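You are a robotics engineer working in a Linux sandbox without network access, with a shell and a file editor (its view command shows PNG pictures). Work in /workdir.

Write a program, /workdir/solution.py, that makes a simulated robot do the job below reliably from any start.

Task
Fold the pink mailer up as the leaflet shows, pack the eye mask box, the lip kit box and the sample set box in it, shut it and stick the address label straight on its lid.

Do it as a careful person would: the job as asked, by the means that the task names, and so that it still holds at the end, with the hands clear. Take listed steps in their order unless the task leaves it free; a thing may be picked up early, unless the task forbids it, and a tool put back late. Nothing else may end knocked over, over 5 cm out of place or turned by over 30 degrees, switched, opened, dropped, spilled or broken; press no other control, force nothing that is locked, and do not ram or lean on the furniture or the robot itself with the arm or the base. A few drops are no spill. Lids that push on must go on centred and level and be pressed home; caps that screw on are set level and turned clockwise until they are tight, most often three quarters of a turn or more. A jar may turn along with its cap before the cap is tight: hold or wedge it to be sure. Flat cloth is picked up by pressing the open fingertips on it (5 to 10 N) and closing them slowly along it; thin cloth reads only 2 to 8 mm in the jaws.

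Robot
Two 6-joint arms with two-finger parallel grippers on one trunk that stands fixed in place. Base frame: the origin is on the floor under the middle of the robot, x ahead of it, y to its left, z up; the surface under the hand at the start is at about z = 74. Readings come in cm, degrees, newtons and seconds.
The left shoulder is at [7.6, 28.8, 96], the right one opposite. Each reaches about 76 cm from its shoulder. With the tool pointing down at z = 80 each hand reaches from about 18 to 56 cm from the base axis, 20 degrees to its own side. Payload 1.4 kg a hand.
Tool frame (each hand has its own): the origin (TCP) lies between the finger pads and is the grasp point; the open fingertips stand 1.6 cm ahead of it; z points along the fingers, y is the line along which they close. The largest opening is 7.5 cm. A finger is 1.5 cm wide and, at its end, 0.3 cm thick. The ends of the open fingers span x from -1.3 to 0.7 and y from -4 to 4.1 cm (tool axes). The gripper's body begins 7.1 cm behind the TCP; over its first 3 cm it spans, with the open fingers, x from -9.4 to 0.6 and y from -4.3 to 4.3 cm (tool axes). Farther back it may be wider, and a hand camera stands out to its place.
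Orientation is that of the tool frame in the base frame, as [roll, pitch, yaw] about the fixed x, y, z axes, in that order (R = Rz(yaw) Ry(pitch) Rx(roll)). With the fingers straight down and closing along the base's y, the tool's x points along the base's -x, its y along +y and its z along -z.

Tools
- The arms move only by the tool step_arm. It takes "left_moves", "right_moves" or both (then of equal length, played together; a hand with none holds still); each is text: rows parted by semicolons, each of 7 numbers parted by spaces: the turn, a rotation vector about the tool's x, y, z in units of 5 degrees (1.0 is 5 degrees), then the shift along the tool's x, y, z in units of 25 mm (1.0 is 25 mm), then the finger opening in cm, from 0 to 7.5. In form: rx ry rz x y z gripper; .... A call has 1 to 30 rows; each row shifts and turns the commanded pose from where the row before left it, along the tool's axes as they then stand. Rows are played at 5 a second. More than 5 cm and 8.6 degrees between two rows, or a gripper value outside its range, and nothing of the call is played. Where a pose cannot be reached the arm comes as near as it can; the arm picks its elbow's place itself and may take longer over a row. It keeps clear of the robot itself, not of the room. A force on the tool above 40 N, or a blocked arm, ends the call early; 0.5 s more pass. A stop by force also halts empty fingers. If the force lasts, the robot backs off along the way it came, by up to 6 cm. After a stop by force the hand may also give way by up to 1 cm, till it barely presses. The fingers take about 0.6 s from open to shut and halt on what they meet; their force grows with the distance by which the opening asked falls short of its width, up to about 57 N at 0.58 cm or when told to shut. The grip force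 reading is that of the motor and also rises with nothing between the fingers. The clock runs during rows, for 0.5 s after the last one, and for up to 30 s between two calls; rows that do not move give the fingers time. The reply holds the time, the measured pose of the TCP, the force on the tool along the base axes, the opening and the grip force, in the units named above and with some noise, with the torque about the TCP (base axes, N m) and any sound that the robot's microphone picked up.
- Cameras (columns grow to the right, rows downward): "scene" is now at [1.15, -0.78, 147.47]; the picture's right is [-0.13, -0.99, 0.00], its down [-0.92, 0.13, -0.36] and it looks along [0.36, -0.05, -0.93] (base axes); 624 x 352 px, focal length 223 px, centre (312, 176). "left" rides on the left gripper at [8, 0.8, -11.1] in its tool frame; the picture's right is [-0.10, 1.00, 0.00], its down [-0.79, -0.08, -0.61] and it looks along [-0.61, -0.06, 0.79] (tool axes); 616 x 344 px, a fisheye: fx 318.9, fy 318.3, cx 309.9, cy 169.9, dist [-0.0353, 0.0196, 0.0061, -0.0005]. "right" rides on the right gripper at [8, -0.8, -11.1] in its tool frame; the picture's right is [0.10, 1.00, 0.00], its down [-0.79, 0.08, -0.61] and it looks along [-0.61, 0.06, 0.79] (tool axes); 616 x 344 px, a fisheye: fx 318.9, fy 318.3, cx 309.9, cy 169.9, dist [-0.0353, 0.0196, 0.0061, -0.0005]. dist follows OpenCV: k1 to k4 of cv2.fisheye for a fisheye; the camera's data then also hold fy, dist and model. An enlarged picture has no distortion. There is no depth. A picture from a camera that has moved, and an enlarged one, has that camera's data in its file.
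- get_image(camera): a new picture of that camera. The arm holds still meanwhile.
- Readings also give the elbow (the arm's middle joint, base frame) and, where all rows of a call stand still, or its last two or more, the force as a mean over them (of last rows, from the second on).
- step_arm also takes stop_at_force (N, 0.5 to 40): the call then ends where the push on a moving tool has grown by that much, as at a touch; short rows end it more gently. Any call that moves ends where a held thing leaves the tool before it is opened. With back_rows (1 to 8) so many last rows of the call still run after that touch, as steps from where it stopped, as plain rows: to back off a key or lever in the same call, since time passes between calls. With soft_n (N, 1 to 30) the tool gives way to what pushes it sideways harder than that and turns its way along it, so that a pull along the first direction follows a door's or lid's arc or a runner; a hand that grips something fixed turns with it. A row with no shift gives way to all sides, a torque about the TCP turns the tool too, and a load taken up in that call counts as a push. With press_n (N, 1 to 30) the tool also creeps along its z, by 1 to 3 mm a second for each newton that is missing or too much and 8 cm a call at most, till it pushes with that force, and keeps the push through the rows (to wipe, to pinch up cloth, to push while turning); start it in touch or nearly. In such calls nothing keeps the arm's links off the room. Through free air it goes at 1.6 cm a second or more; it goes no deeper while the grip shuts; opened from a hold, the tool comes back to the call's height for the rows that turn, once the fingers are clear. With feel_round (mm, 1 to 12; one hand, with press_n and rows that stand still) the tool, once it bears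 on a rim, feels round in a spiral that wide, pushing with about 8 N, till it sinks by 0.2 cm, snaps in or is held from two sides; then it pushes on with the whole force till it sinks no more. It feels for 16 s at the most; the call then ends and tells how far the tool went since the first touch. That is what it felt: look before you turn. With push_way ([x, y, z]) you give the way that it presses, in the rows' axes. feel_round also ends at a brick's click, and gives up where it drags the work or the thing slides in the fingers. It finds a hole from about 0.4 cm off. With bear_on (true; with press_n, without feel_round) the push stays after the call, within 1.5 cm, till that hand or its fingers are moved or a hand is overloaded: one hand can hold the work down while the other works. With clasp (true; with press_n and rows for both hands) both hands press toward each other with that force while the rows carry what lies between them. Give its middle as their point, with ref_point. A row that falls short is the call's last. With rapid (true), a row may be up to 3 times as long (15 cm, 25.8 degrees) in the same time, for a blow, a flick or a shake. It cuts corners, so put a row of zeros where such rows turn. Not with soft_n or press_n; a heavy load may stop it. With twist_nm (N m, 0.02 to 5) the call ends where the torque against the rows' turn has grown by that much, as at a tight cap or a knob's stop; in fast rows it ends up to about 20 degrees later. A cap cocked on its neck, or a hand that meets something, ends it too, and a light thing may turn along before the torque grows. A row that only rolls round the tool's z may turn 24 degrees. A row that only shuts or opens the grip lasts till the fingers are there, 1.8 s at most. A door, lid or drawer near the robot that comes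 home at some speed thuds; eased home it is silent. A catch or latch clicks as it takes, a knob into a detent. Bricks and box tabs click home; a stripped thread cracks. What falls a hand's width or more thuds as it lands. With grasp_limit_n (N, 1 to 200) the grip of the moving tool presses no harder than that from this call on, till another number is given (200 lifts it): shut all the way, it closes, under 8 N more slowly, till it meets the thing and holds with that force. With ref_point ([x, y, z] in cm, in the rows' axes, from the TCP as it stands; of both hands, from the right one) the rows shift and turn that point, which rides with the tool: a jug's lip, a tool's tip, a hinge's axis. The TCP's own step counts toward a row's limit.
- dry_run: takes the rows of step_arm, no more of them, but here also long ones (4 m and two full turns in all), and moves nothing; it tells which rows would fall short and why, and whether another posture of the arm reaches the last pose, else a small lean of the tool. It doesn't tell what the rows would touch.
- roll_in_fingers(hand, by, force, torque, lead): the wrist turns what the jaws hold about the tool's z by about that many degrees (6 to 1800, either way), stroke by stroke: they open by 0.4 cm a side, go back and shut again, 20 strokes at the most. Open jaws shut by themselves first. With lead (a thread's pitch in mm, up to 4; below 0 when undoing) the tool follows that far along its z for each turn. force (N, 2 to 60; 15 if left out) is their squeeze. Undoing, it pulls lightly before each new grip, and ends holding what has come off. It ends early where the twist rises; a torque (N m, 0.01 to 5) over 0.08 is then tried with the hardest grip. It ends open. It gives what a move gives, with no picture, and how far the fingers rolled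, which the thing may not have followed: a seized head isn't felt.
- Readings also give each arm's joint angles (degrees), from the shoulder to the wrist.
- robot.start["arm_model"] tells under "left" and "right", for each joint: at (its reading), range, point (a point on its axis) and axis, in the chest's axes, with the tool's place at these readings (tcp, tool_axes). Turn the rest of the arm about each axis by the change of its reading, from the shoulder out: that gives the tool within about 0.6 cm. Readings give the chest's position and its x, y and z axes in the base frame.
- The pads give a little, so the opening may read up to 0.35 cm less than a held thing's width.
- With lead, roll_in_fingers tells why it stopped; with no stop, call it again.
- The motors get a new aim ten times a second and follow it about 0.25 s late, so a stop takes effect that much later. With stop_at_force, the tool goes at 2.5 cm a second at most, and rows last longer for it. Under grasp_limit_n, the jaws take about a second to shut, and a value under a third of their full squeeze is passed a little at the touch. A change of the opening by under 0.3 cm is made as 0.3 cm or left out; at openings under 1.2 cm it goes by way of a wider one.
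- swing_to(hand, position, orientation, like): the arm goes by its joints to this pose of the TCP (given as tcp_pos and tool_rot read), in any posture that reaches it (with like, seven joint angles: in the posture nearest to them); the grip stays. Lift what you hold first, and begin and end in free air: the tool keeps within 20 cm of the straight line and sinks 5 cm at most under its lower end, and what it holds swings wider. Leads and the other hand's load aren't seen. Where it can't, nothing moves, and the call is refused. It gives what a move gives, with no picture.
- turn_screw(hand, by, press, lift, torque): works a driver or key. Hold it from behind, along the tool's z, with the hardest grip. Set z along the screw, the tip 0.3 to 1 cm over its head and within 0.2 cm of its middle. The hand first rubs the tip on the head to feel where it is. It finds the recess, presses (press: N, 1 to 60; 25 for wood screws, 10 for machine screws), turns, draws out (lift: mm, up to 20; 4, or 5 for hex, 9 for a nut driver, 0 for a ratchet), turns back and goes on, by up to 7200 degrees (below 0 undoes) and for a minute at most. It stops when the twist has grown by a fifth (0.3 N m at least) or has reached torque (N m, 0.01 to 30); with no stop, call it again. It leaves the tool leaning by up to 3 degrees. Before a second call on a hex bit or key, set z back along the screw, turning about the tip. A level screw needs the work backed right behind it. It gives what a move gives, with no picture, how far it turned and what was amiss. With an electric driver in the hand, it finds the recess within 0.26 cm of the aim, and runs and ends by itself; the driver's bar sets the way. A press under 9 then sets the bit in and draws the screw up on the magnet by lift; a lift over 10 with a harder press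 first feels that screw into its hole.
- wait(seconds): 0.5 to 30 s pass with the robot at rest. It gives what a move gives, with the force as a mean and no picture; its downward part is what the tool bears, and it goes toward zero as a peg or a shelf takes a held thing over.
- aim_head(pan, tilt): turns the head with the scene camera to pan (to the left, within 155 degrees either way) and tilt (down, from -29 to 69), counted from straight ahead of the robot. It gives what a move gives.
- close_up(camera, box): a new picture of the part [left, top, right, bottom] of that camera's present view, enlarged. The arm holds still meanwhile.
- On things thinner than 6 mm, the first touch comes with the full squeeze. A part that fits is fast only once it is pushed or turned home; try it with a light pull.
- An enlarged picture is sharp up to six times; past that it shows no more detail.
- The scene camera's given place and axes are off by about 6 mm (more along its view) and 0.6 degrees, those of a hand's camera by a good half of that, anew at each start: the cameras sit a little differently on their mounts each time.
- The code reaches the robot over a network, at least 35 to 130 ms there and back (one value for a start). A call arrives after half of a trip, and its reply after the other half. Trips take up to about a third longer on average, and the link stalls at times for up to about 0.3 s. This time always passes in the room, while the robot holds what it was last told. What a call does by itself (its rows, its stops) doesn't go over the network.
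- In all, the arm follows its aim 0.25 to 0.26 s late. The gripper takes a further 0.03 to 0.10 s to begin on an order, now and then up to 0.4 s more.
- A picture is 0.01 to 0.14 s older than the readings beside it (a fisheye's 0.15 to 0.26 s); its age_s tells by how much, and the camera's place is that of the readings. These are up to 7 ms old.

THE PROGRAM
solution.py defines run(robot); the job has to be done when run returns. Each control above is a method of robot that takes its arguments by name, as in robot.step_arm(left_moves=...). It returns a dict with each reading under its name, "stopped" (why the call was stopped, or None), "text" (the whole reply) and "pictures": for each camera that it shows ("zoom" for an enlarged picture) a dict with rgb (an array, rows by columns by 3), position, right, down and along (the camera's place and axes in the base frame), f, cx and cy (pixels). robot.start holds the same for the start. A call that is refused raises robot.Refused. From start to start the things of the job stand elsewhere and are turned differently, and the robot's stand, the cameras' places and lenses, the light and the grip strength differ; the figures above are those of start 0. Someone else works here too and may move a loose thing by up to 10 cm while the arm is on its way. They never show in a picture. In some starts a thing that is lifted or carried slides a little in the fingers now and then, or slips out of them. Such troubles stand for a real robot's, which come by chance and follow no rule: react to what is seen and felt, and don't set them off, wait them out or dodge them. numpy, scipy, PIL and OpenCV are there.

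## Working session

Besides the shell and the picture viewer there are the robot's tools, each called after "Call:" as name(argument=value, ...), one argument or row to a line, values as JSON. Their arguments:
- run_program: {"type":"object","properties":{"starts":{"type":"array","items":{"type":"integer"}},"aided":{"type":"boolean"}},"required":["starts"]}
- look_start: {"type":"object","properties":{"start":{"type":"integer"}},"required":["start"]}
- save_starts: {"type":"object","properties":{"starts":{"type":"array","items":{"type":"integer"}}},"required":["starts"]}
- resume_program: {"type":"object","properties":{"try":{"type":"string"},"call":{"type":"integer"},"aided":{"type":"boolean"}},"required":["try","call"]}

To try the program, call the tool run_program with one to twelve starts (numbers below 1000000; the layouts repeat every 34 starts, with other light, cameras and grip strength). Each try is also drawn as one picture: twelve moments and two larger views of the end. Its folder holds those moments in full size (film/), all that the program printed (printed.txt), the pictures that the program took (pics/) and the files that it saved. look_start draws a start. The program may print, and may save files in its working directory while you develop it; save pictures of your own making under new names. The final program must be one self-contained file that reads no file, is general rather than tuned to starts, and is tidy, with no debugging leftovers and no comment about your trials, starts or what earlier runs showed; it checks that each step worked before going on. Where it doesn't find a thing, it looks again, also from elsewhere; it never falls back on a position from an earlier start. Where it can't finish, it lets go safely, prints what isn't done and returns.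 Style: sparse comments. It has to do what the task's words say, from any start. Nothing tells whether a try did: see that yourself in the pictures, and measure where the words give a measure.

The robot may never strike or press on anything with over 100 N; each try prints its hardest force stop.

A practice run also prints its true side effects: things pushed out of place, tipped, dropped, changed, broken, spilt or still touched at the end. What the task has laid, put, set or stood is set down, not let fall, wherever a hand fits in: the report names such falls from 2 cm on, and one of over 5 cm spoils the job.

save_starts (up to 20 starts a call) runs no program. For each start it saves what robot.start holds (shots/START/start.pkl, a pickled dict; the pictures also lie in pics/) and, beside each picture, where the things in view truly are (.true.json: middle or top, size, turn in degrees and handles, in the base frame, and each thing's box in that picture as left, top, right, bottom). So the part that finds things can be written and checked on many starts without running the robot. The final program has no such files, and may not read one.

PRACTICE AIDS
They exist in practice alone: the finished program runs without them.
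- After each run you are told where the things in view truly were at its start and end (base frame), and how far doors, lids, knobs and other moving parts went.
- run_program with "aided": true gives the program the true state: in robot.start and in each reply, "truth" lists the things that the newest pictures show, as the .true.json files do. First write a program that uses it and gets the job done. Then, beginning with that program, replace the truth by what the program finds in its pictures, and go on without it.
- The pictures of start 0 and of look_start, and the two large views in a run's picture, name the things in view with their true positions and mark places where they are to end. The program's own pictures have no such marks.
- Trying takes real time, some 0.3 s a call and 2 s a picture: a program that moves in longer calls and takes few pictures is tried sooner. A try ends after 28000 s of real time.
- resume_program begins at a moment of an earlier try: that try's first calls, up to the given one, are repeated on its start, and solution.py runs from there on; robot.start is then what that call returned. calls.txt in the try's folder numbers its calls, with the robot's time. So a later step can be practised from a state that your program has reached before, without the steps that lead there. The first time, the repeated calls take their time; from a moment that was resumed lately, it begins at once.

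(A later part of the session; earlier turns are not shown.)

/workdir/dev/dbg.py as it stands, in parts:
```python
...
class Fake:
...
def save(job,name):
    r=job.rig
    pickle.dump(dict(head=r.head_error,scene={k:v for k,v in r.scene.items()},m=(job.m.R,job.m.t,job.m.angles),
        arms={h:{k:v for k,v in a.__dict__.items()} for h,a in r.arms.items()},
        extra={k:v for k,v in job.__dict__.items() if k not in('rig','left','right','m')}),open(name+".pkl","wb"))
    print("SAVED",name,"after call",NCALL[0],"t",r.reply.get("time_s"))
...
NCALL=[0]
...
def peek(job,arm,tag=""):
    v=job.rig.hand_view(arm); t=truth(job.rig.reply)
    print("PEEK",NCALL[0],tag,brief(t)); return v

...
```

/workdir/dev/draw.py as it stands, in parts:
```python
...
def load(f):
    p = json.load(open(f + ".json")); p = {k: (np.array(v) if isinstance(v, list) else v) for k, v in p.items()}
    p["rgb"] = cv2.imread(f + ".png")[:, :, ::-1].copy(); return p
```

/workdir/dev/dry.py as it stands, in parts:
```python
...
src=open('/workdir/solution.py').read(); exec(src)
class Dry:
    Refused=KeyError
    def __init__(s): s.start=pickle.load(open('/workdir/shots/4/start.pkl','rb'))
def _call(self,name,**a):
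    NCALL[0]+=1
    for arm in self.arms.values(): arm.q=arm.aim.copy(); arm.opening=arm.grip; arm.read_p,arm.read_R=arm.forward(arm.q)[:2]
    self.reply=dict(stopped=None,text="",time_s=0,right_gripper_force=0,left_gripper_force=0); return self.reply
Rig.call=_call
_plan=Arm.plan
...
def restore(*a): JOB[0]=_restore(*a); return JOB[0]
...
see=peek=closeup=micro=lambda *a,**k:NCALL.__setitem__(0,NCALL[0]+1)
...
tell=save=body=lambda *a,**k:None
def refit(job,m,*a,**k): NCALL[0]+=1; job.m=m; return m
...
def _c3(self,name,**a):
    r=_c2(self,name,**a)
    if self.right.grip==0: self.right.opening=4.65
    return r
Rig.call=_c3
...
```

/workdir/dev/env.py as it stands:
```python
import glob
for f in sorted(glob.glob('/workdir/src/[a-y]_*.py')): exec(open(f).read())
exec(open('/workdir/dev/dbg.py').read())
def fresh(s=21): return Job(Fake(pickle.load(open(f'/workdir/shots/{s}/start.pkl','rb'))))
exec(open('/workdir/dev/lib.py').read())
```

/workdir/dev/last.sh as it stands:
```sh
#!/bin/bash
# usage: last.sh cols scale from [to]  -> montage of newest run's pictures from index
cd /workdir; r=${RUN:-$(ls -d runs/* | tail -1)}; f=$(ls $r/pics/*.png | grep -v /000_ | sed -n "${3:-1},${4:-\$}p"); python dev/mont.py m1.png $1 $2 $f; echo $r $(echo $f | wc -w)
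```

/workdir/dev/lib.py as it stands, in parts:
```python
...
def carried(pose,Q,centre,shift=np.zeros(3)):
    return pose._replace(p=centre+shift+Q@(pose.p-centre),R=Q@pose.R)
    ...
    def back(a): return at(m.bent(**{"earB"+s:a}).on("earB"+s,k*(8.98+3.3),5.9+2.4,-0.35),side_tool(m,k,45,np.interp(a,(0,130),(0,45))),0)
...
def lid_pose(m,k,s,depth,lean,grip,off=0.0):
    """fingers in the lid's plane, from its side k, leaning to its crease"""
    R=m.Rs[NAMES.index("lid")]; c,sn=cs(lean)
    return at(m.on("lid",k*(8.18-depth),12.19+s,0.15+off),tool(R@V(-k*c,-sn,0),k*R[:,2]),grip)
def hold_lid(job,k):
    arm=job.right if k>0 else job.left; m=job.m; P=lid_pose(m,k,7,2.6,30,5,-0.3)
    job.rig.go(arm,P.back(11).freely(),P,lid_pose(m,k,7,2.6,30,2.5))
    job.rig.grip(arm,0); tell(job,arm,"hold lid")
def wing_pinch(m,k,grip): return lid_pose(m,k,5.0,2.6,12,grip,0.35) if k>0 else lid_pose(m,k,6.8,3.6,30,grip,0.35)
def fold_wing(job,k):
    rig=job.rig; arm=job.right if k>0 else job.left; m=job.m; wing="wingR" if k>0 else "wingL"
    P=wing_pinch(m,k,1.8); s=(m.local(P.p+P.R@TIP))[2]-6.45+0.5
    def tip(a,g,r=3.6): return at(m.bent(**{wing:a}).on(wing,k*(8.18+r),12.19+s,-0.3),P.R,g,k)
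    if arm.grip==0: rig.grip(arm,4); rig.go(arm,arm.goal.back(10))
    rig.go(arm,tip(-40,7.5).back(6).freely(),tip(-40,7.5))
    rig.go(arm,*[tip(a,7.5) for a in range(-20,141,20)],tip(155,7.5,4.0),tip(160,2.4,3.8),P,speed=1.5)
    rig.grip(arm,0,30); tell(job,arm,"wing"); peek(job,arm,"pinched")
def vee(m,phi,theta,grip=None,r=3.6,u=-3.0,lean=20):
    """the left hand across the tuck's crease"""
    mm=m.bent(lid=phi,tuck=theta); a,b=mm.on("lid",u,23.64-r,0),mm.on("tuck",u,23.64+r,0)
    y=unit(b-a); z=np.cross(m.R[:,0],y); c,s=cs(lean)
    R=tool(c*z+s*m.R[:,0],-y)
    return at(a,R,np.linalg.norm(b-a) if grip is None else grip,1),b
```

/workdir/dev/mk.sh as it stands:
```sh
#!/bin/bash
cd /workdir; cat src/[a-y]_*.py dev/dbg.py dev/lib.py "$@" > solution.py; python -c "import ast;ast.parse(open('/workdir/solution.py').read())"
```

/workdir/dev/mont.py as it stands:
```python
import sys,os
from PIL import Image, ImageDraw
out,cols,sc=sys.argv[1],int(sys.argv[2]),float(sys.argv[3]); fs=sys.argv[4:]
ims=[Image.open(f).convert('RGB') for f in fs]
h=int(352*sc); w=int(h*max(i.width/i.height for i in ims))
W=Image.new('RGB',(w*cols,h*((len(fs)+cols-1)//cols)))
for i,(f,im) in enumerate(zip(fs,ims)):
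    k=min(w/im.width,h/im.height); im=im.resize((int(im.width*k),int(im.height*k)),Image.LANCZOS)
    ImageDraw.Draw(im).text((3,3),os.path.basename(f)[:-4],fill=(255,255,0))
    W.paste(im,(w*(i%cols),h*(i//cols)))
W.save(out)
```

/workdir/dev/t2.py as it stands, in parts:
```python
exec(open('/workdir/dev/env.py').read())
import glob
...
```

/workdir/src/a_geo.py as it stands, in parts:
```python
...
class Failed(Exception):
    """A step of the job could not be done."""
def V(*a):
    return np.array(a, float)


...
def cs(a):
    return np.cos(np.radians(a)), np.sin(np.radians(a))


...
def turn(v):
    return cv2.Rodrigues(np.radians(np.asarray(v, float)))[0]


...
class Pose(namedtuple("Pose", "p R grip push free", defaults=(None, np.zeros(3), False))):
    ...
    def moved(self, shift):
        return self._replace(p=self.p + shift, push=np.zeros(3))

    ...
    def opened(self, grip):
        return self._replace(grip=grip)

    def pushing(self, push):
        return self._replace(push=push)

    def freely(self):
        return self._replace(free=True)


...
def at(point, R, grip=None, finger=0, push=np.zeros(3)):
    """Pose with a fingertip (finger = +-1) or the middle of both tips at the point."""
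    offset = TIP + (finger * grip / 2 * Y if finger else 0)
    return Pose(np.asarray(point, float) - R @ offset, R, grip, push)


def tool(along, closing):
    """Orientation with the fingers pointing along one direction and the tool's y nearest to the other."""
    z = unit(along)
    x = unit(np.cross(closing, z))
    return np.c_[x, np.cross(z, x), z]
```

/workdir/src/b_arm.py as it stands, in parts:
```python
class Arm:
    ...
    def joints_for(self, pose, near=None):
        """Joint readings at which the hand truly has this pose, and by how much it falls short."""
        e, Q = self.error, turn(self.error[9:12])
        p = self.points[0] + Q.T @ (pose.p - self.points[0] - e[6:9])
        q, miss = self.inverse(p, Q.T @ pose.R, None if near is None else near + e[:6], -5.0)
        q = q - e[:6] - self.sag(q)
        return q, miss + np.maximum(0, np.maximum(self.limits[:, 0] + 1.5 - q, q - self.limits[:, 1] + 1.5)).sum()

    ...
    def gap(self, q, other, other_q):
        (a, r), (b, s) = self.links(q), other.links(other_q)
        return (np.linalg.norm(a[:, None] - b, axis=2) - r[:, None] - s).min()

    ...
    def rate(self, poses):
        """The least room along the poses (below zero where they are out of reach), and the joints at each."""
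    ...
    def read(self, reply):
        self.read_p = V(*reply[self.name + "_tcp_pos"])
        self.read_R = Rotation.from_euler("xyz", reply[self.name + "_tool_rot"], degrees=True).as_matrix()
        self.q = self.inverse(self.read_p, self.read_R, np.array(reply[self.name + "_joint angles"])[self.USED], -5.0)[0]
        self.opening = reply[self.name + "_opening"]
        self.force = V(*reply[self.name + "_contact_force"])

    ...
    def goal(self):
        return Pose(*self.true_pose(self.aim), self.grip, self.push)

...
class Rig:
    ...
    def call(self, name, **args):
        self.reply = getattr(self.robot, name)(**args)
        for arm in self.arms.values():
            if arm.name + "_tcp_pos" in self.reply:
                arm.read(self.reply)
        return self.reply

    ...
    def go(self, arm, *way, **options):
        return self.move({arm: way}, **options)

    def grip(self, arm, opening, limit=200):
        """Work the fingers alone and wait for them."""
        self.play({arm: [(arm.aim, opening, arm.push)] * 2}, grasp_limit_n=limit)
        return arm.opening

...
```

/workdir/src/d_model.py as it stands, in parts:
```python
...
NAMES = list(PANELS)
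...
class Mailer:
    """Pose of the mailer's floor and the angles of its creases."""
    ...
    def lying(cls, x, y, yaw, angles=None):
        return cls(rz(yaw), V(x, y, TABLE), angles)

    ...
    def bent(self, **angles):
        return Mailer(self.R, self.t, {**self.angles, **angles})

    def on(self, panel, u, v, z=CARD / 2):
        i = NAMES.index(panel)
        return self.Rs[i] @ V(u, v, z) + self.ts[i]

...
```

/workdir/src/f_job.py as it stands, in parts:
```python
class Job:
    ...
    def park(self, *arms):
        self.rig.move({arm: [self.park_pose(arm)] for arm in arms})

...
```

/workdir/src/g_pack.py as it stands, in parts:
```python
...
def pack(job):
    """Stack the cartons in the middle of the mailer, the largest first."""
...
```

Call:
resume_program(
  try="073_start4",
  call=264,
  aided=true,
)

```text
start 4: the program ran to its end; ended at 621 s after 27 calls; force stops 0; side effects: none; picture: runs/074_start4/film.png
truly, at the start (base frame, cm): pink mailer middle [36.6, -5.0, 74.1], turned -91.0 degrees; eye mask box middle [46.0, -43.1, 74.8], turned -52.0 degrees; pink mailer inside top [37.0, -5.0, 74.3], turned -91.0 degrees; lip kit box middle [29.1, -38.5, 74.8], turned -45.0 degrees; sample set box middle [51.3, -26.4, 74.8], turned 76.0 degrees; address label middle [39.3, 32.5, 81.5], turned -111.0 degrees; pink mailer right inner wall middle [36.3, -24.4, 74.1], turned to 0.0 degrees (shut 90.0, open 0.0); label feeder middle [42.6, 31.2, 77.7], turned -111.0 degrees; pink mailer right wall top middle [36.4, -21.0, 74.1], turned to 0.0 degrees (shut 90.0, open 0.0); pink mailer right front ear middle [27.5, -16.5, 74.1], turned to -0.0 degrees (shut 90.0, open 0.0); pink mailer right outer wall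 middle [36.4, -17.5, 74.1], turned to -0.0 degrees (shut 90.0, open 0.0); pink mailer right back ear middle [45.4, -16.8, 74.1], turned to 0.0 degrees (shut 90.0, open 0.0); pink mailer front wall middle [27.6, -4.9, 74.1], turned to 0.0 degrees (shut 90.0, open 0.0); pink mailer left inner wall middle [37.0, 14.4, 74.1], turned to 0.0 degrees (shut 90.0, open 0.0); mailer leaflet middle [63.4, 36.2, 87.3], turned -90.0 degrees; pink mailer left wall top middle [36.9, 11.0, 74.1], turned to 0.0 degrees (shut 90.0, open 0.0)
truly, at the end (base frame, cm): pink mailer middle [42.1, 3.1, 74.1], turned -96.0 degrees; eye mask box middle [41.6, 3.2, 75.1], turned 85.0 degrees; pink mailer inside top [42.5, 3.1, 74.3], turned -96.0 degrees; lip kit box middle [41.7, 3.1, 76.7], turned 84.0 degrees; sample set box middle [41.6, 2.7, 78.4], turned 84.0 degrees; address label middle [39.3, 32.5, 81.5], turned -111.0 degrees; pink mailer right wall top middle [41.1, -5.9, 80.5], turned to 87.4 degrees (shut 90.0, open 0.0); pink mailer right lid wing middle [41.2, -4.5, 82.6], turned to 103.1 degrees (shut 90.0, open 0.0); pink mailer right outer wall middle [41.1, -6.2, 77.3], turned to 89.6 degrees (shut 90.0, open 0.0); pink mailer right inner wall middle [41.2, -5.5, 77.4], turned to 92.0 degrees (shut 90.0, open 0.0); pink mailer lid middle [43.5, 2.9, 84.3], turned to 47.2 degrees (shut 90.0, open 0.0); pink mailer tuck flap middle [36.5, 3.7, 88.2], turned to 38.3 degrees (shut 90.0, open 0.0); pink mailer front wall middle [36.2, 3.7, 77.3], turned to 90.2 degrees (shut 90.0, open 0.0); pink mailer back wall middle [47.9, 2.5, 77.3], turned to 91.2 degrees (shut 90.0, open 0.0); pink mailer left lid wing middle [42.8, 10.7, 82.6], turned to 102.7 degrees (shut 90.0,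 open 0.0); pink mailer left wall top middle [43.0, 12.1, 80.5], turned to 86.9 degrees (shut 90.0, open 0.0)
truly, parts that move: pink mailer right inner wall turns from 90 (shut) to 0 (open) degrees: 0 at the start, 0 to 92 on the way, 92 at the end; pink mailer right wall top turns from 90 (shut) to 0 (open) degrees: 0 at the start, 0 to 87.4 on the way, 87.4 at the end; pink mailer right front ear turns from 90 (shut) to 0 (open) degrees: -0 at the start, -0 to -0 on the way, -0 at the end; pink mailer right outer wall turns from 90 (shut) to 0 (open) degrees: -0 at the start, -0 to 89.6 on the way, 89.6 at the end; pink mailer right back ear turns from 90 (shut) to 0 (open) degrees: 0 at the start, 0 to 0 on the way, 0 at the end; pink mailer front wall turns from 90 (shut) to 0 (open) degrees: 0 at the start, 0 to 90.2 on the way, 90.2 at the end; pink mailer left inner wall turns from 90 (shut) to 0 (open) degrees: 0 at the start, 0 to 92.4 on the way, 92.4 at the end; pink mailer left wall top turns from 90 (shut) to 0 (open) degrees: 0 at the start, 0 to 87 on the way, 86.9 at the end
L=103.0 wingR=172.0
45 [269] left tip [-3.16 -8.01 13.71] goal [-3.   -8.07 13.06] F [-0.41  1.17  5.9 ] open 7.46 grip 0.2
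PEEK 270  M=([39.6,3.3,74.1],-93.0,0) back=91.2 front=89.4 innerR=92.0 lid=52.3 outerR=89.6 topL=87.0 topR=87.3 tuck=36.1 wingL=103.0 wingR=172.0
90 [271] left tip [-3.21 -6.35 10.57] goal [-3.   -6.1  10.17] F [-0.93 -1.89  3.6 ] open 7.46 grip 0.4
PEEK 272  M=([39.8,3.3,74.1],-94.0,0) back=91.2 front=89.4 innerR=92.0 lid=52.1 outerR=89.6 topL=86.9 topR=87.3 tuck=90.9 wingL=103.0 wingR=172.0
PEEK 274  M=([40.5,3.2,74.1],-97.0,0) back=91.2 front=89.5 innerR=92.0 lid=51.4 outerR=89.6 topL=86.9 topR=87.3 tuck=106.1 wingL=102.9 wingR=172.0
SEE 275 vee M=([40.5,3.2,74.1],-97.0,0) back=91.2 front=89.5 innerR=92.0 lid=51.4 outerR=89.6 topL=86.9 topR=87.3 tuck=106.1 wingL=102.9 wingR=172.0
SAVED vee after call 275 t None
vee [275] left tip [-2.86 -4.52 10.25] goal [-3.   -4.37  9.57] F [ 0.22 -0.18  2.4 ] open 4.65 grip None
SEE 278 R off M=([41.1,2.9,74.1],-98.0,0) earFL=89.5 front=89.5 innerL=92.4 innerR=92.0 lid=53.4 outerR=89.6 topL=86.9 topR=87.3 tuck=96.8 wingL=102.8 wingR=103.3
56 [279] left tip [-2.8  -0.44 10.96] goal [-3.   -0.38 10.62] F [ 0.88 -0.82  0.5 ] open 4.59 grip 1.1
PEEK 280 56 M=([41.4,2.8,74.1],-98.0,0) earFL=89.5 front=89.5 innerL=92.4 innerR=92.0 lid=60.9 outerR=89.6 topL=86.9 topR=87.3 tuck=92.4 wingL=102.8 wingR=103.2
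61 [281] left tip [-2.8  -0.79 10.24] goal [-3.   -0.72 10.06] F [0.18 0.22 0.8 ] open 4.59 grip 0.4
PEEK 282 61 M=([41.5,2.8,74.1],-98.0,0) earFL=89.5 front=89.5 innerL=92.4 innerR=92.0 lid=66.3 outerR=89.6 topL=86.9 topR=87.3 tuck=90.8 wingL=102.8 wingR=103.2
66 [283] left tip [-2.87 -0.96  9.63] goal [-3.   -1.01  9.48] F [-0.19 -2.23  2.2 ] open 4.59 grip 0.2
PEEK 284 66 M=([41.8,2.8,74.1],-99.0,0) earFL=89.5 front=89.5 innerR=92.0 lid=71.1 outerR=89.6 topL=86.9 topR=87.3 tuck=85.8 wingL=102.8 wingR=103.2
SEE 286 open M=([41.8,2.8,74.1],-99.0,0) earFL=89.5 front=89.5 innerR=92.0 lid=67.3 outerR=89.6 topL=86.9 topR=87.3 tuck=57.5 wingL=102.8 wingR=103.2
press [287] left tip [-2.42 -1.08  6.79] goal [-3.   -1.66  6.72] F [ 1.76 -0.54 12.1 ] open 7.49 grip 0.4
SEE 288 pressed M=([43.1,2.0,74.1],-97.0,0) earFL=89.5 front=89.8 innerL=92.4 innerR=92.0 lid=87.5 outerR=89.6 topL=86.9 topR=87.4 tuck=19.7 wingL=102.7 wingR=103.1
SEE 291 end M=([42.1,3.1,74.1],-96.0,0) back=91.2 front=90.2 innerR=92.0 lid=47.2 outerR=89.6 topL=86.9 topR=87.4 tuck=38.3 wingL=102.7 wingR=103.1
SAVED shut after call 291 t None
```

```bash
cd /workdir && python - <<'E'
s=open('dev/lib.py').read()
s=s.replace('''P=lid_pose(m,k,7,2.6,30,5,-0.3)
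    job.rig.go(arm,P.back(11).freely(),P,lid_pose(m,k,7,2.6,30,2.5))''','''P=lid_pose(m,k,5.5,2.6,12,5,-0.3)
    job.rig.go(arm,P.back(11).freely(),P,lid_pose(m,k,5.5,2.6,12,2.5))''')
s+='''
def fold_tuck(job):
    rig=job.rig; arm=job.left; m=job.m; U=m.R[:,0]; lid=m.Rs[NAMES.index("lid")]; c,s=cs(20)
    R=tool(lid@V(s,-c,0),-lid[:,2])
    def tip(a,f=2.0,g=7.5,r=4.5):
        mm=m.bent(tuck=a); n=mm.Rs[NAMES.index("tuck")][:,2]
        return at(mm.on("tuck",-2,23.64+r,-0.15),turn(U*np.interp(a,(90,150),(12,0)))@R,g,-1,f*n)
    rig.go(arm,tip(-35,0).back(5).freely(),tip(-35,0))
    rig.go(arm,tip(-10,0),*[tip(a) for a in range(0,91,15)],speed=1.2); tell(job,arm,"90",-1); peek(job,arm)
    P=at(m.on("lid",-2,23.64-3.8,0.5),R,1.8)
    rig.go(arm,*[tip(a) for a in range(105,151,15)],tip(160,1,2.4),P,speed=1.2); peek(job,arm)
    rig.grip(arm,0,30); tell(job,arm,"tuck"); peek(job,arm,"pinched"); rig.call("wait",seconds=3)
    rig.grip(arm,4); rig.go(arm,arm.goal.back(8)); peek(job,arm,"released")
'''
open('dev/lib.py','w').write(s)
E
cat > dev/e.py <<'E'
def run(robot):
    job=restore(robot,"/workdir/runs/069_start4/packed.pkl"); NCALL[0]=248; rig=job.rig; m=job.m
    L,Rt=job.left,job.right; U=m.R[:,0]
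    hold_lid(job,1); fold_tuck(job); job.m=m=m.bent(tuck=103); fold_wing(job,-1); fold_wing(job,1)
    rig.grip(L,4); rig.go(L,L.goal.back(9),L.goal.opened(7.5).back(9).moved(6*Z))
    job.m=m=m.bent(wingL=103,wingR=172)
    rig.go(Rt,*[wing_pinch(m.bent(lid=a),1,0) for a in (10,20,30,40,50)],speed=1.5,spin=5)
    m=refit(job,m.bent(lid=46,back=91),dict(lid=5,tuck=6),uvz=(0,0,8),half=22); save(job,"lowered")
    phi=m["lid"]+2; V0,_=vee(m,phi,116,r=4.0); S=vee(m,phi,116,7,r=4.0)[0]
    rig.go(L,S.back(7).freely(),S,V0,speed=1.5); peek(job,L)
    rig.grip(Rt,2.2); rig.go(Rt,Rt.goal.back(9)); see(job,"R off",(0,0,8),22)
    for a in (56,61,66):
        rig.go(L,vee(m,a,116,r=4)[0],speed=0.7); tell(job,L,a,1); peek(job,L,a)
    P=vee(m,67,114,7.5,r=4)[0]
    rig.go(L,P,P,speed=0.7); see(job,"open",(0,0,8),22)
    def top(a): return at(m.bent(lid=a).on("lid",-3,23.64-4,0),V0.R,7.5,1)
    rig.go(L,top(76),top(82),top(88),top(88).pushing(-10*Z),speed=0.7); tell(job,L,"press",1); see(job,"pressed",(0,0,6),22); save(job,"pressed")
    rig.go(L,top(90).moved(7*Z)); job.park(L); see(job,"end",(0,0,6),22)
    job.m=m.bent(lid=90,tuck=90); save(job,"shut")
E
dev/mk.sh dev/e.py && python dev/dry.py | grep -v "sphere 20"
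```

```text
Traceback (most recent call last):
  File "/workdir/dev/dry.py", line 50, in <module>
    run(Dry()); print("dry ok",NCALL[0])
    ~~~^^^^^^^
  File "<string>", line 1207, in run
  File "<string>", line 1198, in fold_tuck
  File "<string>", line 372, in go
  File "/workdir/dev/dry.py", line 31, in move
    pl={a:[s[0] for s in _plan(a,ways[a],cn[a])] if a in ways else [a.aim] for a in (self.left,self.right)}
                         ~~~~~^^^^^^^^^^^^^^^^^
  File "<string>", line 270, in plan
  File "<string>", line 287, in travel
Failed: the left hand cannot reach [ 51.   8. 102.]
```

```bash
cd /workdir && cat > dev/t.py <<'E'
exec(open('dev/env.py').read())
job=restore(Fake(pickle.load(open('shots/4/start.pkl','rb'))),"runs/069_start4/packed.pkl"); arm=job.left
for x,y in ((38.7,3.5),(35,3),(42,0)):
 for phi in (0,15,25,35):
  for lean in (0,20):
    m=Mailer.lying(x,y,-91,job.m.angles).bent(lid=phi); U=m.R[:,0]; lid=m.Rs[NAMES.index("lid")]; c,s=cs(lean)
    R=tool(lid@V(s,-c,0),-lid[:,2])
    def tip(a,f=2.0,g=7.5,r=4.5):
        mm=m.bent(tuck=a); n=mm.Rs[NAMES.index("tuck")][:,2]
        return at(mm.on("tuck",-2,23.64+r,-0.15),R,g,-1,f*n)
    P=at(m.on("lid",-2,23.64-3.8,0.5),R,1.8)
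    qr=job.right.joints_for(lid_pose(m,1,5.5,2.6,12,0))[0]
    print(x,phi,lean,[(round(float(arm.rate([p])[0]),1),round(float(arm.gap(arm.rate([p])[1][0],job.right,qr)))) for p in (tip(-35).back(3),tip(-25),tip(0),tip(90),tip(150),P)])
E
python dev/t.py
```

```text
38.7 0 0 [(-5.9, 11), (-4.8, 10), (-11.1, 9), (-10.1, 6), (-5.1, 5), (1.3, 5)]
38.7 0 20 [(-9.7, 15), (-8.7, 13), (-7.9, 13), (5.4, 10), (7.3, 8), (8.4, 8)]
38.7 15 0 [(-7.5, 11), (1.4, 10), (2.8, 10), (8.6, 6), (10.1, 4), (10.9, 4)]
38.7 15 20 [(6.8, 15), (8.8, 13), (9.5, 13), (14.6, 10), (16.2, 8), (17.0, 8)]
38.7 25 0 [(6.6, 12), (8.6, 10), (9.2, 10), (13.7, 6), (15.3, 4), (16.0, 4)]
38.7 25 20 [(13.0, 15), (14.8, 13), (15.3, 13), (18.8, 10), (19.4, 8), (18.6, 8)]
38.7 35 0 [(12.0, 12), (13.9, 10), (14.2, 9), (14.6, 6), (16.8, 4), (15.2, 4)]
38.7 35 20 [(18.2, 15), (20.0, 13), (20.2, 13), (14.7, 10), (16.8, 8), (15.2, 8)]
35 0 0 [(-11.8, 11), (-10.6, 10), (-10.7, 9), (0.8, 6), (2.8, 5), (3.9, 4)]
35 0 20 [(-8.0, 15), (-8.8, 13), (-0.7, 13), (7.4, 10), (9.5, 8), (10.3, 8)]
35 15 0 [(0.8, 12), (3.5, 10), (4.3, 10), (9.2, 6), (11.0, 4), (11.7, 4)]
35 15 20 [(8.3, 15), (10.2, 13), (10.7, 13), (15.4, 10), (17.2, 8), (17.9, 8)]
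35 25 0 [(7.0, 12), (9.0, 10), (9.4, 9), (13.7, 6), (15.6, 4), (15.1, 4)]
35 25 20 [(13.5, 15), (15.3, 13), (15.6, 13), (15.9, 10), (16.9, 8), (15.3, 8)]
35 35 0 [(11.5, 11), (13.4, 9), (13.6, 9), (11.7, 6), (13.5, 4), (11.9, 4)]
35 35 20 [(18.0, 15), (19.4, 13), (17.8, 12), (11.9, 9), (13.6, 8), (11.9, 7)]
42 0 0 [(-8.8, 12), (-7.7, 10), (-6.6, 10), (-3.4, 8), (-2.9, 6), (-2.1, 5)]
42 0 20 [(-6.3, 15), (-5.5, 13), (-4.3, 13), (-1.7, 10), (1.8, 8), (4.7, 8)]
42 15 0 [(-9.9, 12), (-2.3, 10), (-8.0, 10), (5.6, 7), (6.6, 5), (7.9, 5)]
42 15 20 [(2.7, 15), (5.6, 13), (7.1, 13), (13.1, 10), (14.4, 8), (15.3, 8)]
42 25 0 [(3.0, 12), (5.6, 10), (6.7, 10), (11.9, 6), (13.1, 4), (13.9, 4)]
42 25 20 [(11.8, 15), (13.4, 13), (14.2, 13), (19.0, 10), (19.4, 8), (18.7, 8)]
42 35 0 [(10.5, 12), (12.3, 10), (12.9, 10), (17.3, 6), (17.3, 4), (16.4, 4)]
42 35 20 [(17.8, 15), (19.3, 13), (20.0, 13), (17.5, 10), (18.0, 8), (17.1, 8)]
```

```bash
cd /workdir && python - <<'E'
s=open('dev/e.py').read()
s=s.replace("hold_lid(job,1); fold_tuck(job); job.m=m=m.bent(tuck=103);","""hold_lid(job,1); H=Rt.goal; rig.go(Rt,*[lid_pose(m.bent(lid=a),1,5.5,2.6,12,0) for a in (10,22)],speed=1.5,spin=5)
    m=refit(job,m.bent(lid=20,back=90),dict(lid=5,tuck=3,wingL=4),uvz=(0,0,8),half=22)
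    fold_tuck(job); rig.go(Rt,H,speed=1.5,spin=5)
    m=refit(job,m.bent(lid=2,back=90,tuck=103),dict(lid=5,tuck=6,wingL=4),uvz=(0,0,8),half=22);""")
s=s.replace("; fold_wing(job,-1)","\n    fold_wing(job,-1)")
open('dev/e.py','w').write(s)
E
dev/mk.sh dev/e.py && python dev/dry.py | grep -v "sphere 20"
```

```text
  WARN call 278 right room 0.5 step 9 / 10 joint margin [152.  75.  31.   2.  17.  59.]
  WARN call 283 right room 0.7 step 0 / 3 joint margin [152.  77.  22.   2.  12.  46.]
dry ok 297
```

Call:
resume_program(
  try="069_start4",
  call=248,
  aided=true,
)

```text
start 4: the program ran to its end; ended at 637 s after 49 calls; force stops 0; side effects: parcel right dust is still touched; picture: runs/075_start4/film.png
truly, at the start (base frame, cm): pink mailer middle [36.6, -5.0, 74.1], turned -91.0 degrees; eye mask box middle [46.0, -43.1, 74.8], turned -52.0 degrees; pink mailer inside top [37.0, -5.0, 74.3], turned -91.0 degrees; lip kit box middle [29.1, -38.5, 74.8], turned -45.0 degrees; sample set box middle [51.3, -26.4, 74.8], turned 76.0 degrees; address label middle [39.3, 32.5, 81.5], turned -111.0 degrees; pink mailer right inner wall middle [36.3, -24.4, 74.1], turned to 0.0 degrees (shut 90.0, open 0.0); label feeder middle [42.6, 31.2, 77.7], turned -111.0 degrees; pink mailer right wall top middle [36.4, -21.0, 74.1], turned to 0.0 degrees (shut 90.0, open 0.0); pink mailer right front ear middle [27.5, -16.5, 74.1], turned to -0.0 degrees (shut 90.0, open 0.0); pink mailer right outer wall middle [36.4, -17.5, 74.1], turned to -0.0 degrees (shut 90.0, open 0.0); pink mailer right back ear middle [45.4, -16.8, 74.1], turned to 0.0 degrees (shut 90.0, open 0.0); pink mailer front wall middle [27.6, -4.9, 74.1], turned to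 0.0 degrees (shut 90.0, open 0.0); pink mailer left inner wall middle [37.0, 14.4, 74.1], turned to 0.0 degrees (shut 90.0, open 0.0); mailer leaflet middle [63.4, 36.2, 87.3], turned -90.0 degrees; pink mailer left wall top middle [36.9, 11.0, 74.1], turned to 0.0 degrees (shut 90.0, open 0.0)
truly, at the end (base frame, cm): pink mailer middle [39.1, 2.8, 74.2], turned -107.0 degrees; eye mask box middle [38.7, 2.9, 75.1], turned 78.0 degrees; lip kit box middle [38.6, 2.9, 76.7], turned 77.0 degrees; sample set box middle [38.7, 2.5, 78.4], turned 78.0 degrees; address label middle [39.3, 32.5, 81.5], turned -111.0 degrees; pink mailer right lid wing middle [37.2, -7.6, 84.0], turned to -3.9 degrees (shut 90.0, open 0.0); pink mailer right wall top middle [36.5, -5.8, 80.4], turned to 94.9 degrees (shut 90.0, open 0.0); pink mailer right outer wall middle [36.4, -6.1, 77.3], turned to 89.6 degrees (shut 90.0, open 0.0); pink mailer right inner wall middle [36.6, -5.5, 77.3], turned to 84.5 degrees (shut 90.0, open 0.0); pink mailer right front ear middle [33.4, -4.9, 77.2], turned to 89.5 degrees (shut 90.0, open 0.0); pink mailer lid middle [40.2, 2.5, 83.8], turned to 52.6 degrees (shut 90.0, open 0.0); pink mailer back wall middle [44.7, 1.1, 77.3], turned to 91.2 degrees (shut 90.0, open 0.0); pink mailer tuck flap middle [33.6, 4.5, 88.8], turned to 1.2 degrees (shut 90.0, open 0.0); pink mailer front wall middle [33.4, 4.5, 77.3], turned to 89.5 degrees (shut 90.0, open 0.0); pink mailer left lid wing middle [41.1, 10.3, 82.1], turned to 102.6 degrees (shut 90.0, open 0.0); pink mailer left wall top middle [41.7, 11.5, 80.5], turned to 86.9 degrees (shut 90.0, open 0.0)
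truly, parts that move: pink mailer right inner wall turns from 90 (shut) to 0 (open) degrees: 0 at the start, 0 to 92 on the way, 84.5 at the end; pink mailer right wall top turns from 90 (shut) to 0 (open) degrees: 0 at the start, 0 to 95.3 on the way, 94.9 at the end; pink mailer right front ear turns from 90 (shut) to 0 (open) degrees: -0 at the start, -0 to 89.5 on the way, 89.5 at the end; pink mailer right outer wall turns from 90 (shut) to 0 (open) degrees: -0 at the start, -0 to 89.6 on the way, 89.6 at the end; pink mailer right back ear turns from 90 (shut) to 0 (open) degrees: 0 at the start, 0 to 0 on the way, 0 at the end; pink mailer front wall turns from 90 (shut) to 0 (open) degrees: 0 at the start, 0 to 89.5 on the way, 89.5 at the end; pink mailer left inner wall turns from 90 (shut) to 0 (open) degrees: 0 at the start, 0 to 92.4 on the way, 92.4 at the end; pink mailer left wall top turns from 90 (shut) to 0 (open) degrees: 0 at the start, 0 to 87 on the way, 86.9 at the end
6 101
wing [268] left tip [-5.12  5.58 13.03] goal [-4.58  4.95 13.18] F [-2.5   1.31  1.6 ] open 0.63 grip 27.6
PEEK 269 pinched M=([38.4,4.3,74.2],-85.0,0) back~=90 earBL=89.5 innerL=92.4 innerR=92.0 lid=2.7 outerR=89.6 topL=87.0 topR=87.3 tuck=14.7 wingL=172.0
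wing [274] right tip [ 5.96  6.83 12.18] goal [ 5.58  5.11 11.38] F [0.71 1.25 0.9 ] open 0.0 grip 8.6
PEEK 275 pinched M=([37.9,3.7,74.2],-86.0,0) back=90.5 innerL=92.4 innerR=92.0 lid=5.3 outerL=89.6 topL=86.9 topR=87.4 tuck=14.7 wingL=172.0 wingR=27.4
SEE 279  M=([35.6,4.3,74.2],-102.0,0) back=91.1 earFR=89.5 front=89.5 innerR=87.7 lid=33.3 outerR=89.6 topR=91.7 tuck=14.7 wingL=102.7 wingR=18.1
   FIT [35.63  4.15 74.01] -90.7 tilt 0 {'lid': (46, 5.0), 'tuck': (103, 5.8)} 0.2 33
SAVED lowered after call 279 t None
PEEK 281  M=([39.7,2.1,74.2],-112.0,0) back=91.2 earFR=89.5 front=89.5 innerR=84.3 lid=66.1 outerR=89.5 topL=86.9 topR=95.3 tuck=-9.5 wingL=102.6 wingR=-9.3
SEE 284 R off M=([39.7,2.0,74.2],-112.0,0) earFL=89.5 earFR=89.5 front=89.5 innerR=84.3 lid=66.2 outerR=89.6 topL=86.9 topR=95.2 tuck=-10.2 wingL=102.6 wingR=-8.6
56 [285] left tip [-2.82 -0.03 11.32] goal [-3.   -0.38 10.62] F [-0.6   0.29  1.5 ] open 4.36 grip 0.8
PEEK 286 56 M=([40.3,1.8,74.2],-111.0,0) earFL=89.5 earFR=89.5 front=89.5 innerR=84.3 lid=67.7 outerR=89.6 topL=86.9 topR=95.2 tuck=-2.3 wingL=102.6 wingR=-9.9
61 [287] left tip [-2.85 -0.23 10.79] goal [-3.   -0.72 10.06] F [0.19 1.2  1.3 ] open 4.36 grip 0.6
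PEEK 288 61 M=([40.3,1.8,74.2],-111.0,0) earFL=89.5 earFR=89.5 front=89.5 innerR=84.3 lid=70.3 outerR=89.6 topL=86.9 topR=95.2 wingL=102.6 wingR=-11.9
66 [289] left tip [-2.89 -0.39 10.15] goal [-3.   -1.01  9.48] F [-0.09 -0.4   2.4 ] open 4.36 grip 0.6
PEEK 290 66 M=([40.3,1.8,74.2],-111.0,0) earFL=89.5 earFR=89.5 front=89.5 innerR=84.3 lid=73.2 outerR=89.6 topL=86.9 topR=95.2 wingL=102.6 wingR=-14.1
SEE 292 open M=([40.0,1.9,74.2],-109.0,0) earFL=89.5 earFR=89.5 front=89.5 innerR=84.3 lid=72.0 outerR=89.6 topL=86.9 topR=95.2 wingL=102.6 wingR=-13.2
press [293] left tip [-3.17 -1.36  6.79] goal [-3.   -1.66  6.72] F [-0.51  0.89  9.5 ] open 7.49 grip 0.1
SEE 294 pressed M=([39.9,1.9,74.2],-108.0,1) earFL=89.5 earFR=89.5 front=89.5 innerR=84.3 lid=88.1 outerR=89.5 topL=86.9 topR=95.2 wingL=102.6 wingR=-24.8
SAVED pressed after call 294 t None
SEE 297 end M=([39.1,2.8,74.2],-107.0,0) back=91.2 earFR=89.5 front=89.5 innerR=84.5 lid=52.6 outerR=89.6 topR=94.9 wingL=102.6 wingR=-3.9
SAVED shut after call 297 t None
```

```bash
cd /workdir && head -14 runs/075_start4/printed.txt | cut -c1-220; dev/last.sh 3 0.68 2 10
```

```text
hold lid [250] right tip [ 5.43  6.35 12.57] goal [ 5.58  6.27 11.93] F [ 0.29  0.21 -0.9 ] open 0.2 grip 49.7
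SEE 252  M=([40.2,4.6,74.2],-92.0,0) back=91.2 front=89.3 innerR=92.0 lid=18.5 outerR=89.6 topL=87.0 topR=87.3 wingR=-3.4
   FIT [39.5   4.12 74.01] -92.1 tilt 0 {'lid': (20, 0.4), 'tuck': (0, 1.3), 'wingL': (1, 1.0)} 0.69 143
90 [254] left tip [-1.45 -0.25 18.41] goal [-2.   -2.4  15.89] F [0.04 1.6  7.6 ] open 7.46 grip 0.0
PEEK 255  M=([40.0,4.7,74.1],-91.0,0) back=91.2 earFR=89.5 front=89.4 innerR=92.0 lid=20.5 outerR=89.6 topR=87.3 tuck=32.6 wingR=-3.3
PEEK 257  M=([39.9,4.8,74.2],-91.0,0) back=91.2 earFR=89.5 front~=91 innerR=92.0 lid=20.5 outerR=89.6 topL=87.0 topR=87.3 tuck=21.4 wingR=-3.0
tuck [258] left tip [-1.72  4.57 14.69] goal [-2.    2.91 13.49] F [-0.33  3.49  1.  ] open 0.0 grip 8.5
PEEK 259 pinched M=([39.9,4.8,74.2],-91.0,0) back=91.2 earFR=89.5 front~=91 innerR=92.0 lid=20.4 outerR=89.6 topL=87.0 topR=87.3 tuck=22.2 wingR=-2.9
PEEK 263 released M=([39.2,5.0,74.2],-90.0,0) back=91.2 earFR=89.5 front=89.4 innerR=92.0 lid=20.1 outerR=89.6 topR=87.3 tuck=14.7 wingR=-2.9
SEE 265  M=([38.0,5.1,74.3],-85.0,1) back=90.8 earFR=89.5 front=89.4 innerR=92.0 outerR=89.6 topR=87.3 tuck=34.7
   FIT [37.39  4.65 74.01] -85.2 tilt 0 {'lid': (5, 0.3), 'tuck': (103, 5.9), 'wingL': (-3, 1.4)} 0.46 101
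wing [268] left tip [-5.12  5.58 13.03] goal [-4.58  4.95 13.18] F [-2.5   1.31  1.6 ] open 0.63 grip 27.6
PEEK 269 pinched M=([38.4,4.3,74.2],-85.0,0) back~=90 earBL=89.5 innerL=92.4 innerR=92.0 lid=2.7 outerR=89.6 topL=87.0 topR=87.3 tuck=14.7 wingL=172.0
wing [274] right tip [ 5.96  6.83 12.18] goal [ 5.58  5.11 11.38] F [0.71 1.25 0.9 ] open 0.0 grip 8.6
runs/075_start4 9
```

View /workdir/m1.png

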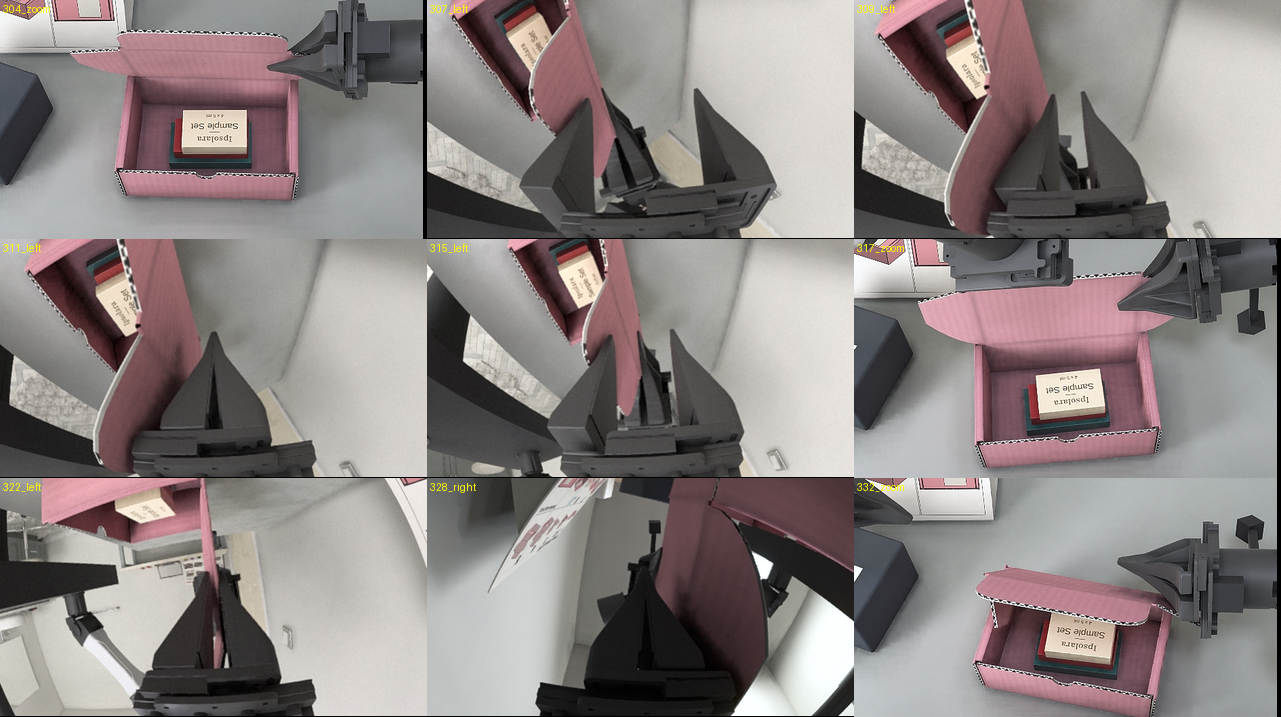

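```bash
cd /workdir && python - <<'E'
s=open('dev/lib.py').read()
a=s.index("def fold_tuck")
s=s[:a]+'''def fold_tuck(job):
    rig=job.rig; arm=job.left; m=job.m; U=m.R[:,0]; lid=m.Rs[NAMES.index("lid")]; c,s=cs(20)
    R=tool(lid@V(s,-c,0),-lid[:,2])
    def tip(a,f=2.8,g=7.5,r=4.7):
        mm=m.bent(tuck=a); n=mm.Rs[NAMES.index("tuck")][:,2]
        return at(mm.on("tuck",-2,23.64+r,-0.15),turn(U*np.interp(a,(0,90,150),(-60,-35,0)))@R,g,-1,f*n)
    rig.go(arm,tip(-30,0).back(5).freely(),tip(-30,0))
    rig.go(arm,tip(-10,0),*[tip(a) for a in range(0,91,15)],speed=1.2); tell(job,arm,"90",-1); peek(job,arm)
    P=at(m.on("lid",-2,23.64-4.2,0.5),R,1.8)
    rig.go(arm,*[tip(a) for a in range(105,151,15)],tip(160,1,2.4),P,speed=1.2); peek(job,arm)
    rig.grip(arm,0,30); tell(job,arm,"tuck"); peek(job,arm,"pinched"); rig.call("wait",seconds=3)
    if arm.opening<0.45: raise Failed("tuck")
    rig.grip(arm,3); rig.go(arm,arm.goal.back(7),arm.goal.back(7).moved(6*Z-8*U)); peek(job,arm,"released")
'''
a=s.index("def fold_wing"); b=s.index("def vee")
s=s[:a]+'''def fold_wing(job,k):
    rig=job.rig; arm=job.right if k>0 else job.left; m=job.m; wing="wingR" if k>0 else "wingL"
    P=wing_pinch(m,k,1.8)
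    def tip(a,f=1.8,g=7.5):
        mm=m.bent(**{wing:a}); return at(mm.on(wing,k*(8.18+4.4),12.19+7,-0.2),P.R,g,k,f*mm.Rs[NAMES.index(wing)][:,2])
    if arm.grip==0: rig.grip(arm,4); rig.go(arm,arm.goal.back(10))
    rig.go(arm,tip(-35,0).back(6).freely(),tip(-35,0))
    rig.go(arm,tip(-15,0),*[tip(a) for a in range(0,91,15)],speed=1.2); tell(job,arm,"90",k); peek(job,arm)
    rig.go(arm,*[tip(a) for a in range(110,151,20)],tip(160,0.5,2.4),P,speed=1.5)
    rig.grip(arm,0,30); tell(job,arm,"wing"); peek(job,arm,"pinched")
    if arm.opening<0.45: raise Failed("wing")
'''+s[b:]
open('dev/lib.py','w').write(s)
s=open('dev/e.py').read()
s=s.replace("for a in (10,22)]","for a in (12,24,36,48)]").replace("m.bent(lid=20,back=90)","m.bent(lid=44,back=90)")
s=s.replace("fold_tuck(job); rig.go(Rt,H,speed=1.5,spin=5)","fold_tuck(job); job.m=m.bent(tuck=103,lid=0); rig.go(Rt,*[carried(H,turn(U*a),m(0,5.9,6.45)) for a in (36,24,12,0)],speed=1.5,spin=5)")
s=s.replace("\n    fold_wing(job,-1)"," save(job,'tucked')\n    fold_wing(job,-1)")
open('dev/e.py','w').write(s)
s=open('dev/dry.py').read()
s=s.replace("    if self.right.grip==0: self.right.opening=4.65\n","    for arm in self.arms.values():\n        if arm.grip==0: arm.opening=4.65 if 'pack(job)' in src.split('def run(')[1] else 0.6\n")
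open('dev/dry.py','w').write(s)
E
dev/mk.sh dev/e.py && python dev/dry.py | grep -v "sphere 20"
```

```text
Traceback (most recent call last):
  File "<string>", line 1, in <module>
    import ast;ast.parse(open('/workdir/solution.py').read())
               ~~~~~~~~~^^^^^^^^^^^^^^^^^^^^^^^^^^^^^^^^^^^^^
SyntaxError: invalid syntax
```

```bash
cd /workdir && sed -i "s/half=22) save(job,'tucked')/half=22); save(job,'tucked')/" dev/e.py && dev/mk.sh dev/e.py && python dev/dry.py | grep -v "sphere 20"; cat dev/e.py | head -12
```

```text
def run(robot):
    job=restore(robot,"/workdir/runs/069_start4/packed.pkl"); NCALL[0]=248; rig=job.rig; m=job.m
    L,Rt=job.left,job.right; U=m.R[:,0]
    hold_lid(job,1); H=Rt.goal; rig.go(Rt,*[lid_pose(m.bent(lid=a),1,5.5,2.6,12,0) for a in (12,24,36,48)],speed=1.5,spin=5)
    m=refit(job,m.bent(lid=44,back=90),dict(lid=5,tuck=3,wingL=4),uvz=(0,0,8),half=22)
    fold_tuck(job); job.m=m.bent(tuck=103,lid=0); rig.go(Rt,*[carried(H,turn(U*a),m(0,5.9,6.45)) for a in (36,24,12,0)],speed=1.5,spin=5)
    m=refit(job,m.bent(lid=2,back=90,tuck=103),dict(lid=5,tuck=6,wingL=4),uvz=(0,0,8),half=22); save(job,'tucked')
    fold_wing(job,-1); fold_wing(job,1)
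    rig.grip(L,4); rig.go(L,L.goal.back(9),L.goal.opened(7.5).back(9).moved(6*Z))
    job.m=m=m.bent(wingL=103,wingR=172)
    rig.go(Rt,*[wing_pinch(m.bent(lid=a),1,0) for a in (10,20,30,40,50)],speed=1.5,spin=5)
    m=refit(job,m.bent(lid=46,back=91),dict(lid=5,tuck=6),uvz=(0,0,8),half=22); save(job,"lowered")Traceback (most recent call last):
  File "/workdir/dev/dry.py", line 51, in <module>
    run(Dry()); print("dry ok",NCALL[0])
    ~~~^^^^^^^
  File "<string>", line 1213, in run
  File "<string>", line 1201, in fold_tuck
  File "<string>", line 372, in go
  File "/workdir/dev/dry.py", line 31, in move
    pl={a:[s[0] for s in _plan(a,ways[a],cn[a])] if a in ways else [a.aim] for a in (self.left,self.right)}
                         ~~~~~^^^^^^^^^^^^^^^^^
  File "<string>", line 270, in plan
  File "<string>", line 287, in travel
Failed: the left hand cannot reach [41.  8. 98.]
```

```bash
cd /workdir && sed -i 's/np.interp(a,(0,90,150),(-60,-35,0))/np.interp(a,(-30,0,90,150),(5-m["lid"],-6-m["lid"],15-m["lid"],0))/; s/tip(-30,0).back(5).freely(),tip(-30,0))/tip(-30,0).back(3).freely(),tip(-30,0))/' dev/lib.py && sed -i 's/(12,24,36,48)/(12,24,36,50)/; s/lid=44,back=90/lid=46,back=90/' dev/e.py && dev/mk.sh dev/e.py && python dev/dry.py | grep -v "sphere 20"
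```

```text
  WARN call 282 right room 0.5 step 9 / 10 joint margin [152.  75.  31.   2.  17.  59.]
  WARN call 287 right room 0.7 step 0 / 3 joint margin [152.  77.  22.   2.  12.  46.]
dry ok 301
```

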